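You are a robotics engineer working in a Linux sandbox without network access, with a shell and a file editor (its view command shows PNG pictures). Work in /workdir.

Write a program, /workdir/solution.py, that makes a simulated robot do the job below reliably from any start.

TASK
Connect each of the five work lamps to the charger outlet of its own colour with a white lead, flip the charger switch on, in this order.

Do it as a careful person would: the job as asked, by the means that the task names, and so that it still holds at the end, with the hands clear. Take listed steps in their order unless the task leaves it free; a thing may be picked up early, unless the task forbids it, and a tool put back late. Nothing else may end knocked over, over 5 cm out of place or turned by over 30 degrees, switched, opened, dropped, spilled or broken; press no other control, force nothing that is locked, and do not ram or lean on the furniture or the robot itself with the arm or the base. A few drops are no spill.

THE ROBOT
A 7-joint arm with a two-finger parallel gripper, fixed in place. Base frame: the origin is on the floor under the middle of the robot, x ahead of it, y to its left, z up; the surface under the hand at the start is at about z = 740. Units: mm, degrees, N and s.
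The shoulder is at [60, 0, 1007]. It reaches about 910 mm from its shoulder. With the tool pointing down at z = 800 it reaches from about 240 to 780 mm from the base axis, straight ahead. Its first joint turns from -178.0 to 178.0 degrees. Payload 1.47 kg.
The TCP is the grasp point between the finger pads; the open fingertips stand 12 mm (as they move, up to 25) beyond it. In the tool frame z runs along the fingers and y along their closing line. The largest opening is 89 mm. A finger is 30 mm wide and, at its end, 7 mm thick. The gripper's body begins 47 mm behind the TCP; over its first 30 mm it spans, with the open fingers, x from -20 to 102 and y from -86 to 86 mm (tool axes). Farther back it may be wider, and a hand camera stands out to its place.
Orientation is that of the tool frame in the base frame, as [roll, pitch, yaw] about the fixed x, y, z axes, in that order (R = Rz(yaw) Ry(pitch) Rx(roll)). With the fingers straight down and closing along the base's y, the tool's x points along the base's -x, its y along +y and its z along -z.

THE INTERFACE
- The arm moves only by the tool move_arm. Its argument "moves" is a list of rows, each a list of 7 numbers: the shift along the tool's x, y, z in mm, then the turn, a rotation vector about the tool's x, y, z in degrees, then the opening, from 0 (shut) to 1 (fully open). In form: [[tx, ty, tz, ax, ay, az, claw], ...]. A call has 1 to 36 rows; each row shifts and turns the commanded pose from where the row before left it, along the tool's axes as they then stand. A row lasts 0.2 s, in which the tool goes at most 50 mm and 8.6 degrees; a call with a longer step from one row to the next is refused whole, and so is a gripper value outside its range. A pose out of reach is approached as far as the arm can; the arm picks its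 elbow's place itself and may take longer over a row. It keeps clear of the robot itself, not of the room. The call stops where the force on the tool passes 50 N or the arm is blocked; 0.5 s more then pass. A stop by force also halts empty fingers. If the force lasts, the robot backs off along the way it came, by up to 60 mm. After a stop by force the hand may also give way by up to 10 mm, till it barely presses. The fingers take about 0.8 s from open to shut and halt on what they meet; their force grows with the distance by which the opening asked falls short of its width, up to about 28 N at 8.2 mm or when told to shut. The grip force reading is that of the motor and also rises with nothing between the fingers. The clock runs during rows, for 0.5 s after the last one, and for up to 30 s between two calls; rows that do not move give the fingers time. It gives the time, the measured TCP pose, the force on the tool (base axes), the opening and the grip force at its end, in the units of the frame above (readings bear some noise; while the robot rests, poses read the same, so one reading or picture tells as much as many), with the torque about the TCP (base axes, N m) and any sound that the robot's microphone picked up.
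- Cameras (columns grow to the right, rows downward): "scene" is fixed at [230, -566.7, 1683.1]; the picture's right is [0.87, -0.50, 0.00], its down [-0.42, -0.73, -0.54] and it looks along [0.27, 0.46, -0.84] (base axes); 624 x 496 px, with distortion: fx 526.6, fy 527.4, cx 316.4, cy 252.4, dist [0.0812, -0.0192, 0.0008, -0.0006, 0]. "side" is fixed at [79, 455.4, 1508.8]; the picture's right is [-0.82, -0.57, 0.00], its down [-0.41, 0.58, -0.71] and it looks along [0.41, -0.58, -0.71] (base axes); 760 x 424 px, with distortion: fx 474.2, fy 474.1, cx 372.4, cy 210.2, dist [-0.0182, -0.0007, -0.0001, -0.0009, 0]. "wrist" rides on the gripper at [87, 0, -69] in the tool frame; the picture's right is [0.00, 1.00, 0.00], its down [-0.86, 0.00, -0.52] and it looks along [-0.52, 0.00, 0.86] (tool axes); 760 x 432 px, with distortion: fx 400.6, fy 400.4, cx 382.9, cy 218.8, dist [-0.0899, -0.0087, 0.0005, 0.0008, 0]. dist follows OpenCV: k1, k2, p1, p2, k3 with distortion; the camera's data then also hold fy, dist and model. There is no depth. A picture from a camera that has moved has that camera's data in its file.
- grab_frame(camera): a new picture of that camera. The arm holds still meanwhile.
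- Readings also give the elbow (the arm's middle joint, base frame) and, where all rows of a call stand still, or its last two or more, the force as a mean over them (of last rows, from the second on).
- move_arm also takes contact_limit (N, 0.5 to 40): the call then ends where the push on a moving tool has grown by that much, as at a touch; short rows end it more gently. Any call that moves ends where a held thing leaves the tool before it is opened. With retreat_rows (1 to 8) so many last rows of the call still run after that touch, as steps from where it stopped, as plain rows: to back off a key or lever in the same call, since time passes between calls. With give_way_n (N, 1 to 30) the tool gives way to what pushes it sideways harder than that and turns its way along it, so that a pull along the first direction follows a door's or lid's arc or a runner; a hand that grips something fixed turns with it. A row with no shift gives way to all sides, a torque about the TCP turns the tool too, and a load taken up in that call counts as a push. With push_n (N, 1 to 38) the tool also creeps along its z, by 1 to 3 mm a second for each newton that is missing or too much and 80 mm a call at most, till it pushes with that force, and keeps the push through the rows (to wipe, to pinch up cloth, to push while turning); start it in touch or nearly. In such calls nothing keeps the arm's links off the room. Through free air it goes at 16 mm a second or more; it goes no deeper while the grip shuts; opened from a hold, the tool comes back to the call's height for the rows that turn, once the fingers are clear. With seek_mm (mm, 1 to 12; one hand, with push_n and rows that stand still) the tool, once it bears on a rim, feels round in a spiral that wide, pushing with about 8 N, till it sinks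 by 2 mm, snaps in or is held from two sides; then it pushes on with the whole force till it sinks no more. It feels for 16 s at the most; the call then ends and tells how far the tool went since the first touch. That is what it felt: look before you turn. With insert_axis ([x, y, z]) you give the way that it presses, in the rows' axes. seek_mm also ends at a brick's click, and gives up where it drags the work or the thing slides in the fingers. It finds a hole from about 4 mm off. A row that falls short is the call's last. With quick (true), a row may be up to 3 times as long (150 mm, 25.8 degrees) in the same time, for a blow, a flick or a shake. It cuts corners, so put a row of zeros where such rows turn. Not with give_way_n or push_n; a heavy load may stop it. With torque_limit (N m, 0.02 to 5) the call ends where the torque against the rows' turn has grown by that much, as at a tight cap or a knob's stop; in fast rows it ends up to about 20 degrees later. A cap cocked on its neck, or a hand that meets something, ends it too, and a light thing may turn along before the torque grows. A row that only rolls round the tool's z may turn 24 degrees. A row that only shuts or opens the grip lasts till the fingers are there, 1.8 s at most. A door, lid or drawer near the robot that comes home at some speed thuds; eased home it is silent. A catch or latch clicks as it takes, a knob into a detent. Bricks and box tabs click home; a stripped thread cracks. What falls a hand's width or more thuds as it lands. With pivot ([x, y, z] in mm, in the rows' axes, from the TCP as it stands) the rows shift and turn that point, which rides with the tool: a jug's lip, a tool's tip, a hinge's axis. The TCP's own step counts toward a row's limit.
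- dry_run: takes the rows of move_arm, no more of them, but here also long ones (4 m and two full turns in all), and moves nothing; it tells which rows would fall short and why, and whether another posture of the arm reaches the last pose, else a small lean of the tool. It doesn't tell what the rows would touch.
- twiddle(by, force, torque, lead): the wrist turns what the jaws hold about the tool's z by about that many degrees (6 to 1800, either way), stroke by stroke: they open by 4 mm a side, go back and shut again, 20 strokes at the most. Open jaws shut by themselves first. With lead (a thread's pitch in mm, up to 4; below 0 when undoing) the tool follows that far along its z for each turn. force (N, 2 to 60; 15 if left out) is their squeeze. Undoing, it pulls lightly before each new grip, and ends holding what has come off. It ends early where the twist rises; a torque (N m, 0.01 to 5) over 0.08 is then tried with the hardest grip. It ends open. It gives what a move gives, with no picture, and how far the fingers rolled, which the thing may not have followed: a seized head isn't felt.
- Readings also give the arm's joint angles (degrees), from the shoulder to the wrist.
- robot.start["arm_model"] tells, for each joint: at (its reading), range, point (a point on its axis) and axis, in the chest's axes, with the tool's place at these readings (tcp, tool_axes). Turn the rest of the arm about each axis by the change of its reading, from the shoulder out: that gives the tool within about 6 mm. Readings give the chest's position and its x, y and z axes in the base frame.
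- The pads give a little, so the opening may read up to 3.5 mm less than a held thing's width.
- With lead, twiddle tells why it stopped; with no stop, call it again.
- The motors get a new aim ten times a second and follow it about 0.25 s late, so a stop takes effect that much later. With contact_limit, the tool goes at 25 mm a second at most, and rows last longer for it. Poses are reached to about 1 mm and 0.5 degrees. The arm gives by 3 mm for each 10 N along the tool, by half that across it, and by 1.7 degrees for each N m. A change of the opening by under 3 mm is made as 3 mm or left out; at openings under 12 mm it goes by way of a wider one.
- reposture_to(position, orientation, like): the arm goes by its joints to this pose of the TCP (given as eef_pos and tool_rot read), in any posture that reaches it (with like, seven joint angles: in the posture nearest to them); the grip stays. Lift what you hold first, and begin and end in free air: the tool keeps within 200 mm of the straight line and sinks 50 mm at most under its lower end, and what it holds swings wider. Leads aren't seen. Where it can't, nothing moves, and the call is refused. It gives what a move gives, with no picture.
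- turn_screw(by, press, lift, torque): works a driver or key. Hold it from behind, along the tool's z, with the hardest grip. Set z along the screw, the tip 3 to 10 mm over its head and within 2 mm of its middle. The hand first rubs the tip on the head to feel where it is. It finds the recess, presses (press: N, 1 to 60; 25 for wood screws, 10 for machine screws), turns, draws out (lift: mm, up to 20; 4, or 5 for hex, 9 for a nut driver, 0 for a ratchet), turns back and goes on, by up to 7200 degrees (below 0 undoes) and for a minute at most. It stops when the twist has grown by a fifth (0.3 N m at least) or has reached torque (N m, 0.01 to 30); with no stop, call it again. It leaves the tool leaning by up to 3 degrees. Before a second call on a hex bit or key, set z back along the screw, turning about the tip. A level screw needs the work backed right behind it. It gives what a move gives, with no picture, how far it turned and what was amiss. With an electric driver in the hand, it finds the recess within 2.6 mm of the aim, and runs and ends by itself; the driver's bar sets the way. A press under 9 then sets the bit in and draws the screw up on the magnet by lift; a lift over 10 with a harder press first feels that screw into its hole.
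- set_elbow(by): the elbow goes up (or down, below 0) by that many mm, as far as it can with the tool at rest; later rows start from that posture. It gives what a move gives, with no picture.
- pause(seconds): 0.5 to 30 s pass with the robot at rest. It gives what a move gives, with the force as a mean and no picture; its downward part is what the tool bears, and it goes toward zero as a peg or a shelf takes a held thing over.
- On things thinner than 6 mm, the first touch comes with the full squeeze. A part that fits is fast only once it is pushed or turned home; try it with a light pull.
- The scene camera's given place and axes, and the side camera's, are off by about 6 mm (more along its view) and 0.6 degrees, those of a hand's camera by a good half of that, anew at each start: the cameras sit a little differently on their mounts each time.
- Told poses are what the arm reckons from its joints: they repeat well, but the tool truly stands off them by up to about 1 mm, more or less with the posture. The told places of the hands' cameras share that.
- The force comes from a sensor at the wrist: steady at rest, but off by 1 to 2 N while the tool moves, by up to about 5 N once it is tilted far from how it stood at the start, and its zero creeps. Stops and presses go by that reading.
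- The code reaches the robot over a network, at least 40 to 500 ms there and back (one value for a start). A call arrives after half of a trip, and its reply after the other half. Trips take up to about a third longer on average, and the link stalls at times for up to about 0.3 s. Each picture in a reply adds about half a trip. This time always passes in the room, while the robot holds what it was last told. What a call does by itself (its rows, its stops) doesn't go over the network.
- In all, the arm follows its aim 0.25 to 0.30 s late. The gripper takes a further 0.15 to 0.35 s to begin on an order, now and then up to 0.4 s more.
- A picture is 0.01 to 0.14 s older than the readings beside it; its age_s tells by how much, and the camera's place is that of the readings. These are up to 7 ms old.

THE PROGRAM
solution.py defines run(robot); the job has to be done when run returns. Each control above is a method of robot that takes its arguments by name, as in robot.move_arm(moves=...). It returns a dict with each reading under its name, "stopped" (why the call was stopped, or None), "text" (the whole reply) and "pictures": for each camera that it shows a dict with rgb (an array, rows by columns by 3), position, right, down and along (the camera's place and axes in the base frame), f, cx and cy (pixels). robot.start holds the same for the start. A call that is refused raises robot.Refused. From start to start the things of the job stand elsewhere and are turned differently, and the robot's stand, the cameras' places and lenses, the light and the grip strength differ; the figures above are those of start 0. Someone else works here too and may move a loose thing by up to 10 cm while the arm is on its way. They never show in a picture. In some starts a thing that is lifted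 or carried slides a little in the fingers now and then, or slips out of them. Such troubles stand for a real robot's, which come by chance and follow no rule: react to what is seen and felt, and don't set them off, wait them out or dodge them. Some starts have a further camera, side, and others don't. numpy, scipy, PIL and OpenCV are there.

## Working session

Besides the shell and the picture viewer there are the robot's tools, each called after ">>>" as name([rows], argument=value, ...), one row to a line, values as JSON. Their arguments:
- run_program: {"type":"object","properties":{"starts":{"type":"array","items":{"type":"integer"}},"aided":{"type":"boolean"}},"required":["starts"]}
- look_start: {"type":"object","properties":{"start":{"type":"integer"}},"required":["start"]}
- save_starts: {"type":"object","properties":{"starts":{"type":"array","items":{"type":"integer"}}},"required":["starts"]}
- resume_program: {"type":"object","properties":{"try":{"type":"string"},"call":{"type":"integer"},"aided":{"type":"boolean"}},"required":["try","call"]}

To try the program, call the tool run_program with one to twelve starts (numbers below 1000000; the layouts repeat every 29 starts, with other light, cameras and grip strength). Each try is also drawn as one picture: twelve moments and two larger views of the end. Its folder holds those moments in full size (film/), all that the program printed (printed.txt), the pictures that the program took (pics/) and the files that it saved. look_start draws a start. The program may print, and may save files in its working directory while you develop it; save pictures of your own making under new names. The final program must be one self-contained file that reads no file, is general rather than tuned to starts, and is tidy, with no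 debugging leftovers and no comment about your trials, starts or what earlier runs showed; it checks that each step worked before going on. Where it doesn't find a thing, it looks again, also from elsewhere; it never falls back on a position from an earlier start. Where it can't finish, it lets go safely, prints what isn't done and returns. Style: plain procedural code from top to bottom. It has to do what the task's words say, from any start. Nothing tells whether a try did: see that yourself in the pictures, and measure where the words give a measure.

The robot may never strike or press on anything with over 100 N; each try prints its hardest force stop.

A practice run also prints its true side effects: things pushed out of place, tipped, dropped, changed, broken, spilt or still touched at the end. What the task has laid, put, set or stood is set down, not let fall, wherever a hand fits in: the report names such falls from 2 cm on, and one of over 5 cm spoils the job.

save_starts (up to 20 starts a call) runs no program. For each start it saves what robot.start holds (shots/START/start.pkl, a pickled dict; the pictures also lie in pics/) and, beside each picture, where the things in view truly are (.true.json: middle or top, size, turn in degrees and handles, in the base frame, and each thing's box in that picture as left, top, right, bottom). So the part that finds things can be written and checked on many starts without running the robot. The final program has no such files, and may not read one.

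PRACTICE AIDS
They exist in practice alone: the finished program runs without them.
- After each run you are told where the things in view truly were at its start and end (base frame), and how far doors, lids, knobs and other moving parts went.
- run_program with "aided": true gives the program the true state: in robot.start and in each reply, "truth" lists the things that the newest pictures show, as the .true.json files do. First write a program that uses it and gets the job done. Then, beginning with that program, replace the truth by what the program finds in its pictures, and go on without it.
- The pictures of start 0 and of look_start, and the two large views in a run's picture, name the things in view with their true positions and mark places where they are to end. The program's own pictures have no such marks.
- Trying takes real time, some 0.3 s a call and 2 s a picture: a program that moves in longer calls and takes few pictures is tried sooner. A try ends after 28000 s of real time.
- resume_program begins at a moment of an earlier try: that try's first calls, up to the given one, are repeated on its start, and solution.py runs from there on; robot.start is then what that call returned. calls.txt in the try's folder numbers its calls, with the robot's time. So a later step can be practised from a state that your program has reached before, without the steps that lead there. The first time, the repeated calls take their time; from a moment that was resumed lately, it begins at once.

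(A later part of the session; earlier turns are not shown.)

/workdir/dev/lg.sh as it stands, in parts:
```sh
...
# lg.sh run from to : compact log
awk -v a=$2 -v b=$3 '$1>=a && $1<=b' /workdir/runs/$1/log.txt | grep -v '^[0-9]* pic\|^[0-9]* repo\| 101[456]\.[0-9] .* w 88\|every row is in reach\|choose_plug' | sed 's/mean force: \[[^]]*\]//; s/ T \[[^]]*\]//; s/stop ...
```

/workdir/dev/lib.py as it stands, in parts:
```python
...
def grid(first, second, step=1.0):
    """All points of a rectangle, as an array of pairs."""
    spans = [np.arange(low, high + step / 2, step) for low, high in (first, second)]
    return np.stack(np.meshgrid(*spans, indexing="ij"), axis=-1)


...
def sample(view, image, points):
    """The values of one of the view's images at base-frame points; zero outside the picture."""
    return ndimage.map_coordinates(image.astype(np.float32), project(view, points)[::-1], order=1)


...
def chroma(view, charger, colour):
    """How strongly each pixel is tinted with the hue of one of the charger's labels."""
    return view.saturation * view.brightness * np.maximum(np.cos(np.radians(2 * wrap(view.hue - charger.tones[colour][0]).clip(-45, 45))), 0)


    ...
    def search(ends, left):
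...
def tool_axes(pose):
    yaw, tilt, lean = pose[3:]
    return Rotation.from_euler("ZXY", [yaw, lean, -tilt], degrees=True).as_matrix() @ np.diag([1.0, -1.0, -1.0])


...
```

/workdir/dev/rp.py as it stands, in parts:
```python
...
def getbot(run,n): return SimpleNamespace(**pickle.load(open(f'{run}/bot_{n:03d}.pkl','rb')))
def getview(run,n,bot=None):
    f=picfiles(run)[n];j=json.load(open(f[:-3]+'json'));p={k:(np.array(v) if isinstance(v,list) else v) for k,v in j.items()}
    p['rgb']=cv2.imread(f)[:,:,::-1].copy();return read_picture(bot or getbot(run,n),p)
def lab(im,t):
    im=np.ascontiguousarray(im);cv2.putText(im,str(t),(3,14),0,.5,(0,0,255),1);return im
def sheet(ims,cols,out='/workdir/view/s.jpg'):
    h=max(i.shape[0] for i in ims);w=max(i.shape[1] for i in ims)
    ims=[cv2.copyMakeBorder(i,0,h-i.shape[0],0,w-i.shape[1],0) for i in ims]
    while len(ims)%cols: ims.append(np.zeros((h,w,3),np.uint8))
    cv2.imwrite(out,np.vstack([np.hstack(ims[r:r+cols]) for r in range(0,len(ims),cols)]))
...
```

View /workdir/view/s.jpg

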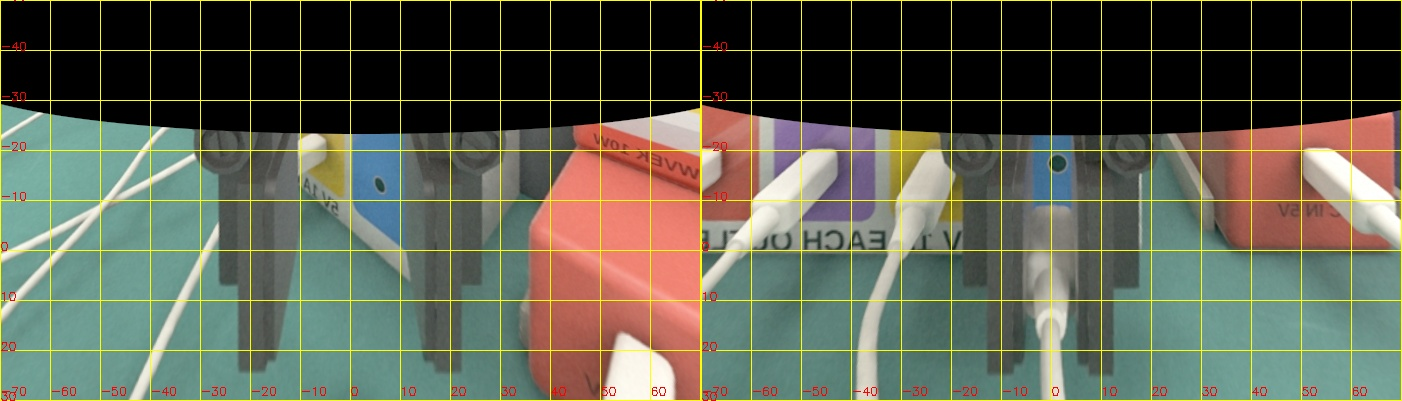

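```bash
cd /workdir; for s in 1 3 11 15 23; do echo == $s; grep -B7 ' draw_out' runs/013_start$s/log.txt | grep -B2 "contact_limit': 5" | sed 's/mean force: \[[^]]*\]//; s/ T \[[^]]*\]//; s/stops so far: [^|]*//; s/  */ /g; s/j3.*e 1[0-9]*//' | awk 'NR%4==1{a=$0} NR%4==3{print a, "=>", $0}' | cut -c1-220 | head -9; done; grep -n 'repo 0.* \[ *3[0-9][0-9]\.' runs/013_start*/log.txt | grep ' 3[01]\.[0-9] ' | head -5 | cut -c1-200
```

```text
== 1
103 move 2 t179 [ 624.6 -378.3 766.5 -178. -0.1 0. ] F [0.2, -2.1, 0.7] w 5.6   => 105 move 4 {'contact_limit': 5} t182 [ 581.4 -388.2 780.8 -178. 0.1 -0. ] F [-5.5, 1.5, 0.3] w 5.1  stopped in row 2: limit
137 move 2 t239 [ 593.7 -415.4 770. -93.8 -0.1 0.2] F [0.4, -0.3, 0.1] w 0.0   => 139 move 4 {'contact_limit': 5} t245 [ 506. -460.8 780.9 -93.8 -0.1 0.2] F [0.5, -0.1, 0.1] w 0.0  
172 move 2 t303 [ 580.3 -409.6 769.5 -126.6 -0. 0.1] F [-5.7, 0.6, 7.0] w 3.5   => 174 move 4 {'contact_limit': 5} t305 [ 571.9 -410.8 782.2 -126.3 -0. 0.2] F [-0.5, -0.4, 2.3] w 2.4  stopped in row 1: limit
214 move 2 t375 [ 550.2 -406.4 766. -146.7 -0. 0.1] F [-0.9, -0.3, 0.2] w 1.9   => 216 move 4 {'contact_limit': 5} t381 [ 442.8 -436.4 781. -146.8 0.1 0.1] F [2.5, 0.0, -0.9] w 1.9  
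325 move 2 t570 [ 586. -330.4 765.6 141.5 0.1 0.1] F [0.2, -0.2, 0.4] w 2.4   => 327 move 4 {'contact_limit': 5} t577 [ 473.8 -305.6 780.8 141.4 0.1 0.1] F [1.2, -0.4, 0.3] w 2.4  
385 move 2 t670 [ 498.7 -368.7 766.1 -137. -0. 0.1] F [0.5, -0.2, 0.1] w 2.4   => 387 move 4 {'contact_limit': 5} t676 [ 393.7 -403.5 781. -137.1 -0. 0.1] F [0.6, 0.0, 0.1] w 2.4  
404 move 2 t707 [ 613.6 -365.2 765.2 140.9 0.2 0.1] F [-2.1, 0.1, 0.2] w 1.9   => 406 move 4 {'contact_limit': 5} t710 [ 604.4 -364.2 780.5 140.9 0.1 0.1] F [-1.5, 0.0, -0.5] w 1.9  stopped in row 1: limit
== 3
106 move 2 t183 [644.2 113.1 774.6 121. -0.3 -0.3] F [-0.1, -0.2, 0.1] w 0.0  |  => 108 move 3 {'contact_limit': 5} t188 [573.9 162. 780.8 121. -0.1 0.1] F [0.0, -0.1, 0.3] w 0.0  
149 move 2 t256 [644.6 103.9 778.6 115.1 -0.1 -0.1] F [0.0, -0.5, 0.0] w 0.0  |  => 151 move 3 {'contact_limit': 5} t262 [573.6 152.3 780.8 115.1 -0.1 -0.1] F [-0.2, -0.4, -0.1] w 0.0  
192 move 2 t332 [644.8 99.6 779. 114. 0. -0.2] F [-0.2, -0.3, 0.1] w 0.0  |  => 194 move 3 {'contact_limit': 5} t337 [573.9 148.4 781.2 114. 0.2 0.3] F [0.0, -0.3, -0.3] w 0.0  
235 move 2 t401 [646.9 95.1 780.5 105.9 -0. -0.1] F [0.0, 0.0, -0.2] w 0.0  |  => 237 move 3 {'contact_limit': 5} t406 [577. 143.4 780.8 105.9 -0. -0.1] F [-0.2, -0.2, -0.3] w 0.0  
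278 move 2 t473 [647.7 94.7 780.1 101. -0.1 0.2] F [-0.4, 0.0, -0.5] w 0.0  |  => 280 move 3 {'contact_limit': 5} t478 [581. 143.1 780.9 101. -0.1 0.2] F [-0.3, -0.5, -0.4] w 0.0  
321 move 2 t545 [647.4 94.1 779.2 103.8 -0.2 0. ] F [-0.3, -0.1, -0.3] w 0.0  |  => 323 move 3 {'contact_limit': 5} t550 [579.2 143.8 781.2 103.8 -0.2 0. ] F [-0.3, -0.1, -0.2] w 0.0  
364 move 2 t618 [646.9 94.8 779.5 105.9 -0. -0.1] F [-0.5, -0.1, -0.2] w 0.0  |  => 366 move 3 {'contact_limit': 5} t623 [577.6 142.8 780.7 105.9 -0. -0.1] F [-0.2, -0.3, 0.0] w 0.0  
407 move 2 t690 [647.4 94.6 780.4 107.9 -0.1 0. ] F [-0.2, -0.1, 0.0] w 0.0  |  => 409 move 3 {'contact_limit': 5} t695 [577.4 142.9 780.4 108. -0.1 0. ] F [-0.3, -0.3, 0.0] w 0.0  
450 move 2 t762 [645.3 99.5 776. 113.1 0.1 -0. ] F [-0.2, 0.2, 0.0] w 0.0  |  => 452 move 3 {'contact_limit': 5} t768 [575.5 148.2 780. 113.1 -0. 0. ] F [-0.2, -0.1, -0.3] w 0.0  
== 11
151 move 2 t292 [ 560.8 -177. 767.5 -172.7 -0.3 -0.3] F [-1.3, 2.6, 4.2] w 3.2  |  => 153 move 4 {'contact_limit': 5} t299 [ 442.7 -164.3 781.3 -172.9 -0.1 -0.1] F [-0.2, 0.0, 0.7] w 3.2  
382 move 2 t735 [439.7 2.3 770.4 40.9 -0.1 0. ] F [-0.2, -0.2, 0.3] w 0.0  |  => 384 move 4 {'contact_limit': 5} t741 [352.4 47.3 780.9 40.9 -0.1 0. ] F [-0.6, 0.2, 0.0] w 0.0  
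427 move 2 t812 [439.2 4.1 770.3 40. -0.2 -0.1] F [0.1, 0.2, 0.2] w 0.0  |  => 429 move 4 {'contact_limit': 5} t818 [351.2 49.6 780.8 40. -0.2 -0.1] F [0.0, 0.0, 0.2] w 0.0  
472 move 2 t888 [437.4 5.4 770.6 45.8 -0.2 -0.1] F [-0.2, -0.2, 0.1] w 0.0  |  => 474 move 4 {'contact_limit': 5} t894 [347. 50. 780.8 46.3 0.3 -0.2] F [0.3, -0.1, 0.3] w 0.0  
517 move 2 t967 [440.4 4.6 769.8 48.9 -0.2 0. ] F [-0.2, 0.1, 0.3] w 0.0  |  => 519 move 4 {'contact_limit': 5} t973 [349.3 49.4 780.9 49. -0.2 -0.1] F [0.0, 0.0, 0.0] w 0.0  
562 move 2 t1045 [441.4 7. 767.6 47.2 -0.1 0. ] F [1.4, 0.2, 2.7] w 2.4  |  => 564 move 4 {'contact_limit': 5} t1051 [349.8 50.7 779.9 47.2 -0.2 0.1] F [-0.1, -0.2, 0.6] w 2.4  
607 move 2 t1122 [383.6 51.2 770.6 4.4 -0. 0. ] F [-0.2, 0.2, 0.3] w 2.4  |  => 609 move 3 {'contact_limit': 5} t1126 [331.4 96.1 781.1 4.4 -0. 0. ] F [-0.3, 0.2, 0.1] w 2.4  
652 move 2 t1194 [363.5 83. 765.9 -1.7 -0. -0. ] F [-0.5, 0.3, 0.0] w 2.8  |  => 654 move 3 {'contact_limit': 5} t1198 [324.6 119.8 780.8 -1.7 -0. -0. ] F [-0.1, 0.1, -0.1] w 2.8  
== 15
251 move 2 t450 [ 639. -313.2 765.6 -148. -0.1 -0.1] F [-2.1, 0.8, 0.3] w 1.6  |  => 253 move 4 {'contact_limit': 5} t457 [ 521.3 -321.4 780.4 -148.1 -0.1 -0.1] F [1.6, 0.2, -1.4] w 1.6  
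308 move 2 t555 [ 666.5 -316.8 765. -135.6 0.1 -0.2] F [-2.5, 0.3, 0.4] w 2.0  |  => 310 move 4 {'contact_limit': 5} t559 [ 631.6 -320.8 779.8 -135.5 0.1 -0.1] F [-1.6, 0.3, -1.3] w 2.0  | stopped in row 2: limit
329 move 2 t594 [ 533.7 -390.1 766.1 -134. -0. -0.1] F [0.4, 0.0, 0.4] w 1.2  |  => 331 move 4 {'contact_limit': 5} t600 [ 421. -414.2 780.5 -134. -0. -0.1] F [0.4, 0.3, 0.4] w 1.2  
364 move 2 t660 [ 627.6 -324.1 764.9 -138.6 -0. -0.1] F [-2.6, 0.7, 0.5] w 2.0  |  => 366 move 4 {'contact_limit': 5} t662 [ 627.6 -323.2 780.2 -138.6 -0. -0. ] F [0.4, 1.5, -1.0] w 2.0  | stopped in row 1: limit
399 move 2 t724 [ 625.8 -327.5 765.6 -134.8 0.1 -0.1] F [-1.7, 0.6, 0.4] w 2.0  |  => 401 move 4 {'contact_limit': 5} t726 [ 625.2 -326.1 779.8 -134.8 0.2 -0.1] F [2.4, 2.6, -3.2] w 2.0  | stopped in row 1: limit
456 move 2 t826 [ 627. -329.2 765.7 -137.4 -0.2 0. ] F [-1.3, 1.7, 0.6] w 2.0  |  => 458 move 4 {'contact_limit': 5} t828 [ 623.9 -324.8 776.1 -137.1 -0. -0.2] F [3.3, 2.1, -3.6] w 2.0  | stopped in row 1: limit
555 move 2 t1000 [ 626.9 -329.6 765. -142.8 -0. -0. ] F [-0.4, 2.7, 0.6] w 2.0  |  => 557 move 4 {'contact_limit': 5} t1002 [ 622.4 -324.5 773.3 -142.6 0.4 -0.4] F [2.5, 2.3, -3.2] w 2.0  | stopped in row 1: limit
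== 23
224 move 2 t447 [ 632.2 -11.6 768.5 -100. -0. 0.2] F [2.8, -0.9, 3.6] w 0.0   => 226 move 3 {'contact_limit': 5} t452 [ 579.8 -55.7 780.9 -100. -0. 0. ] F [0.2, -0.2, 0.2] w 0.0  
267 move 2 t527 [ 632.2 -15. 768.1 -110.5 -0. 0.1] F [0.0, -0.5, 4.5] w 0.0   => 269 move 3 {'contact_limit': 5} t532 [ 576.8 -62. 780.8 -110.5 0.1 0. ] F [0.0, -0.4, 0.3] w 0.0  
310 move 2 t611 [ 633.5 -17.3 765.8 -124. 0.1 0.1] F [0.2, -0.1, 0.1] w 2.8   => 312 move 3 {'contact_limit': 5} t617 [ 575.9 -65.1 780.8 -124. 0.1 0.1] F [0.0, 0.1, 0.2] w 2.8  
353 move 2 t697 [ 607.9 -24.9 769. -123. 0.1 -0.1] F [0.4, -0.1, 0.6] w 0.9   => 355 move 4 {'contact_limit': 5} t704 [ 510.7 -66. 780.5 -123. -0.1 0.1] F [0.1, -0.3, 0.2] w 0.9  
runs/013_start1/log.txt:810:611 repo 0  t1044 [ 347.4 -534.1 1015.6   -0.1   31.2    0.2] F [0.1, -0.4, -0.4] T [0.04, -0.04, 0.02] w 88.8 j3 20 j7 -81 e 1271 
runs/013_start15/log.txt:810:613 repo 0  t1095 [ 395.9 -533.7 1015.4   -0.1   31.1    0.2] F [0.0, 0.3, 0.5] T [-0.05, 0.06, -0.03] w 88.8 j3 0 j7 -80 e 1263 stops so far: 1, the hardest at 50 N
```

```bash
cd /workdir/dev; cat > o10.py <<'E'
from rp import *
def cases():
    for r in sorted(glob.glob('/workdir/runs/013_*')):
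        L=open(r+'/log.txt').read().split('\n')
        for i,l in enumerate(L):
            if ' find_hole ' in l and 'None' not in l:
                n=int(l.split()[0])
                m=[x for x in L[:i] if x.startswith('%d move'%(n-1))][0]
                pose=np.array(re.search(r't\d+ \[([^\]]*)\]',m).group(1).split(),float)
                ph=next(x for x in L[i:] if ' push_home ' in x)
                col=re.search(r'\[\[(\w+)',ph).group(1)
                ih=np.array(re.search(r'\] \[([^\]]*)\]',ph).group(1).split(),float)
                yield r,n,pose,col,ih,ph.endswith('True')
if __name__=='__main__':
    rows=[];ims=[]
    for r,n,pose,col,ih,ok in cases():
        b=getbot(r,n);v=getview(r,n,b)
        g=grid((-34,16),(-9,9),.25)   # across the line of sight, lateral
        pts=ih+g[...,:1]*np.array([-.7,0,-.71])+g[...,1:]*np.array([0,1,0])
        P=pose[:3]+pts@tool_axes(pose).T
        w=sample(v,v.white*~v.coloured,P); t=sample(v,chroma(v,b.charger,col),P)
        im=np.hstack([w,np.clip(t/ t.max(),0,1)])
        ims.append(lab(cv2.cvtColor(np.uint8(im*255),cv2.COLOR_GRAY2BGR),r.split('start')[1]+' %d'%n+('' if ok else '!')))
    sheet(ims,11)
E
python o10.py
```

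```text
(no output)
```

View /workdir/view/s.jpg

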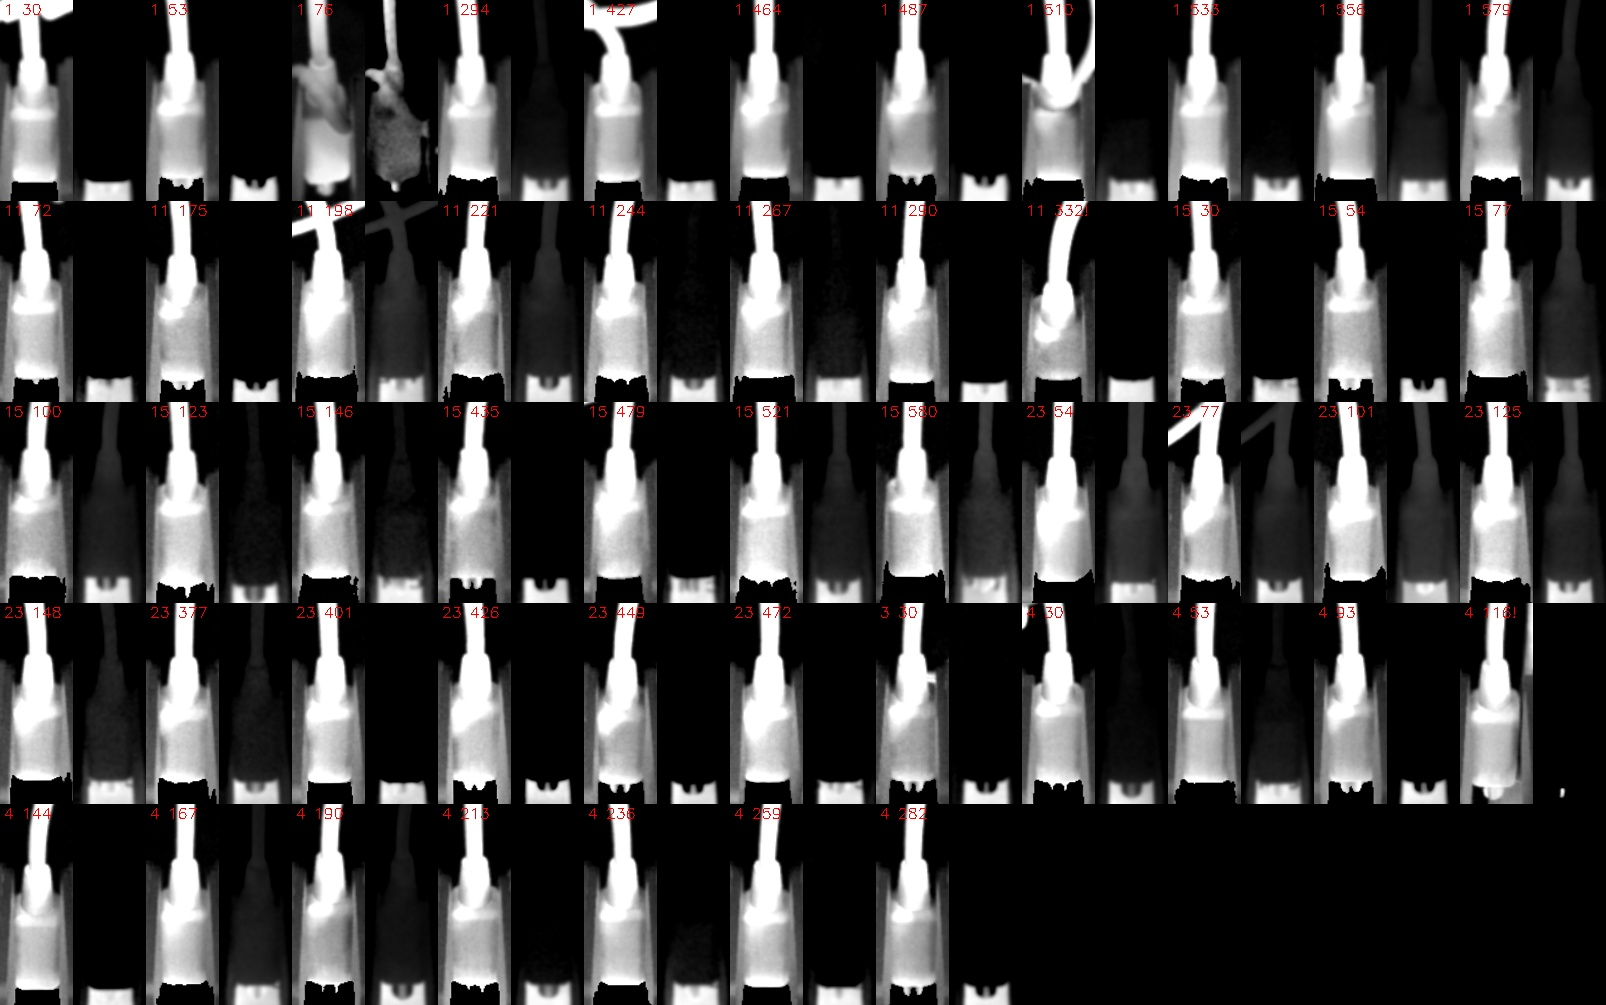

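```bash
cd /workdir/dev; cat > o11.py <<'E'
from o10 import *
def measure(view,tint,pose,middle):
    across=np.array([-.7,0,-.71])
    g=grid((-30,20),(-5,5),.25)
    pts=pose[:3]+(middle+g[...,:1]*across+g[...,1:]*np.array([0,1,0]))@tool_axes(pose).T
    marks=g[:,0,0]
    widths=np.clip(np.clip((sample(view,view.white,pts)-.3)/.4,0,1).sum(axis=1)/4,0,7.6)
    st=np.convolve(widths,np.r_[np.ones(8),-np.ones(8)]/8,'same'); st[:8]=0; st[marks>-6]=0
    tinted=sample(view,tint,pts[:,[4,-5]]).max(axis=1)
    e=np.convolve(tinted,np.r_[np.ones(8),-np.ones(8)]/8,'same')
    return marks[st.argmax()],st.max(),marks[e.argmax()],e.max()/tinted.max(),widths[st.argmax()-6]
R=[]
for r,n,pose,col,ih,ok in cases():
    b=getbot(r,n);v=getview(r,n,b)
    m=measure(v,chroma(v,b.charger,col),pose,ih);R.append(m)
    print(r[-7:],n,col[:3],ih[[0,2]],np.array(m),'len %.2f'%(m[2]-m[0]),'' if ok else 'FAIL')
print(np.median(R,axis=0))
E
python o11.py | cut -c1-100
```

```text
_start1 30 pur [-6.1 20.8] [-19.     1.68  11.5    0.8    4.51] len 30.50 
_start1 53 pur [-5.8 20.7] [-20.75   1.93  10.75   0.82   4.52] len 31.50 
_start1 76 ora [-6.1 25.6] [-18.75   1.8  -30.     0.97   3.44] len -11.25 
_start1 294 ora [-6.1 20.3] [-19.75   1.86  11.     0.6    4.4 ] len 30.75 
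_start1 427 pur [-5.6 24.3] [-20.25   1.88  11.25   0.73   4.58] len 31.50 
_start1 464 blu [-5.9 20.3] [-20.5    1.97  10.5    0.79   4.49] len 31.00 
_start1 487 blu [-5.7 20.6] [-21.25   1.86  10.     0.78   4.59] len 31.25 
_start1 510 red [-4.4 25.9] [-20.25   1.91  11.25   0.62   4.49] len 31.50 
_start1 533 red [-5.9 20.8] [-20.     1.85  10.75   0.68   4.52] len 30.75 
_start1 556 yel [-5.6 24.2] [-20.25   1.8   11.25   0.62   4.59] len 31.50 
_start1 579 yel [-6.2 20.5] [-20.     1.95  10.75   0.63   4.4 ] len 30.75 
start11 72 pur [-6.7 20.3] [-21.5    1.95  10.5    0.79   4.43] len 32.00 
start11 175 pur [-6.5 20.4] [-20.25   2.    11.     0.84   4.39] len 31.25 
start11 198 yel [-5.3 20.8] [-21.5    1.9   10.5    0.52   4.47] len 32.00 
start11 221 yel [-5.4 20.4] [-22.     2.     9.75   0.68   4.39] len 31.75 
start11 244 red [-5.9 19.7] [-20.5    2.01  10.5    0.7    4.33] len 31.00 
start11 267 red [-6.2 20.2] [-20.75   2.01  10.25   0.7    4.44] len 31.00 
start11 290 blu [-5.7 20.7] [-19.5    1.98  11.5    0.83   4.34] len 31.00 
start11 332 blu [-5.9 20.9] [-13.25   1.98  10.75   0.84   4.66] len 24.00 FAIL
start15 30 pur [-5.6 20.6] [-21.5    1.84  10.5    0.67   4.48] len 32.00 
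start15 54 pur [-6.4 24.1] [-22.     1.91  10.5    0.79   4.43] len 32.50 
start15 77 yel [-5.8 20.9] [-21.75   1.89  10.5    0.57   4.57] len 32.25 
start15 100 yel [-6.7 20.4] [-22.     1.81  10.     0.61   4.5 ] len 32.00 
start15 123 red [-6.4 24.4] [-21.75   1.89  12.     0.68   4.42] len 33.75 
start15 146 red [-6.1 19.9] [-21.5    1.86  10.     0.41   4.5 ] len 31.50 
start15 435 blu [-5.8 20.5] [-22.25   1.86  10.25   0.79   4.56] len 32.50 
start15 479 blu [-5.7 20.7] [-22.     1.93  10.     0.74   4.56] len 32.00 
start15 521 ora [-6.  20.6] [-21.     1.88  10.75   0.56   4.61] len 31.75 
start15 580 ora [-6.  23.4] [-22.     1.89   9.75   0.45   4.55] len 31.75 
start23 54 yel [-5.5 20.4] [-20.     2.02  11.25   0.63   4.37] len 31.25 
start23 77 yel [-5.9 20.7] [-20.5    1.93  10.5    0.66   4.46] len 31.00 
start23 101 ora [-5.8 20.7] [-20.     2.01  11.     0.58   4.39] len 31.00 
start23 125 ora [-6.  20.7] [-20.25   1.95  11.     0.63   4.43] len 31.25 
start23 148 red [-6.4 20.4] [-21.     2.    10.5    0.61   4.48] len 31.50 
start23 377 red [-6.1 20.2] [-20.25   1.95  10.75   0.71   4.46] len 31.00 
start23 401 pur [-6.2 20.3] [-20.25   1.96  10.75   0.84   4.43] len 31.00 
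start23 426 pur [-5.9 20.3] [-21.     1.99  10.5    0.89   4.51] len 31.50 
start23 449 blu [-5.9 20.6] [-19.75   1.96  11.25   0.86   4.44] len 31.00 
start23 472 blu [-5.6 20.7] [-20.5    1.94  10.75   0.8    4.46] len 31.25 
_start3 30 blu [-6.  20.8] [-21.     1.84  10.5    0.82   4.51] len 31.50 
_start4 30 ora [-5.8 23.8] [-21.5    1.97  11.     0.64   4.32] len 32.50 
_start4 53 ora [-6.3 20.4] [-20.25   1.99  11.75   0.53   4.23] len 32.00 
_start4 93 pur [-5.7 20.2] [-21.     2.03  10.75   0.84   4.27] len 31.75 
_start4 116 pur [-5.  22.3] [-19.5    2.04 -30.      nan   4.12] len -10.50 FAIL
_start4 144 pur [-5.6 20.8] [-18.75   2.03  12.25   0.86   4.19] len 31.00 
_start4 167 yel [-5.9 20.4] [-20.     1.96  11.25   0.63   4.26] len 31.25 
_start4 190 yel [-6.  20.6] [-21.5    1.95  11.     0.7    4.26] len 32.50 
_start4 213 red [-5.8 23.8] [-20.5    2.06  11.     0.75   4.19] len 31.50 
_start4 236 red [-6.  20.9] [-20.25   1.92  11.     0.68   4.3 ] len 31.25 
_start4 259 blu [-5.9 20.7] [-19.5    2.03  11.75   0.81   4.14] len 31.25 
_start4 282 blu [-5.6 20.7] [-19.75   1.97  11.5    0.82   4.27] len 31.25 
[-20.5    1.95  10.75    nan   4.44]/workdir/dev/o11.py:11: RuntimeWarning: invalid value encountered in scalar divide
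  return marks[st.argmax()],st.max(),marks[e.argmax()],e.max()/tinted.max(),widths[st.argmax()-6]
```

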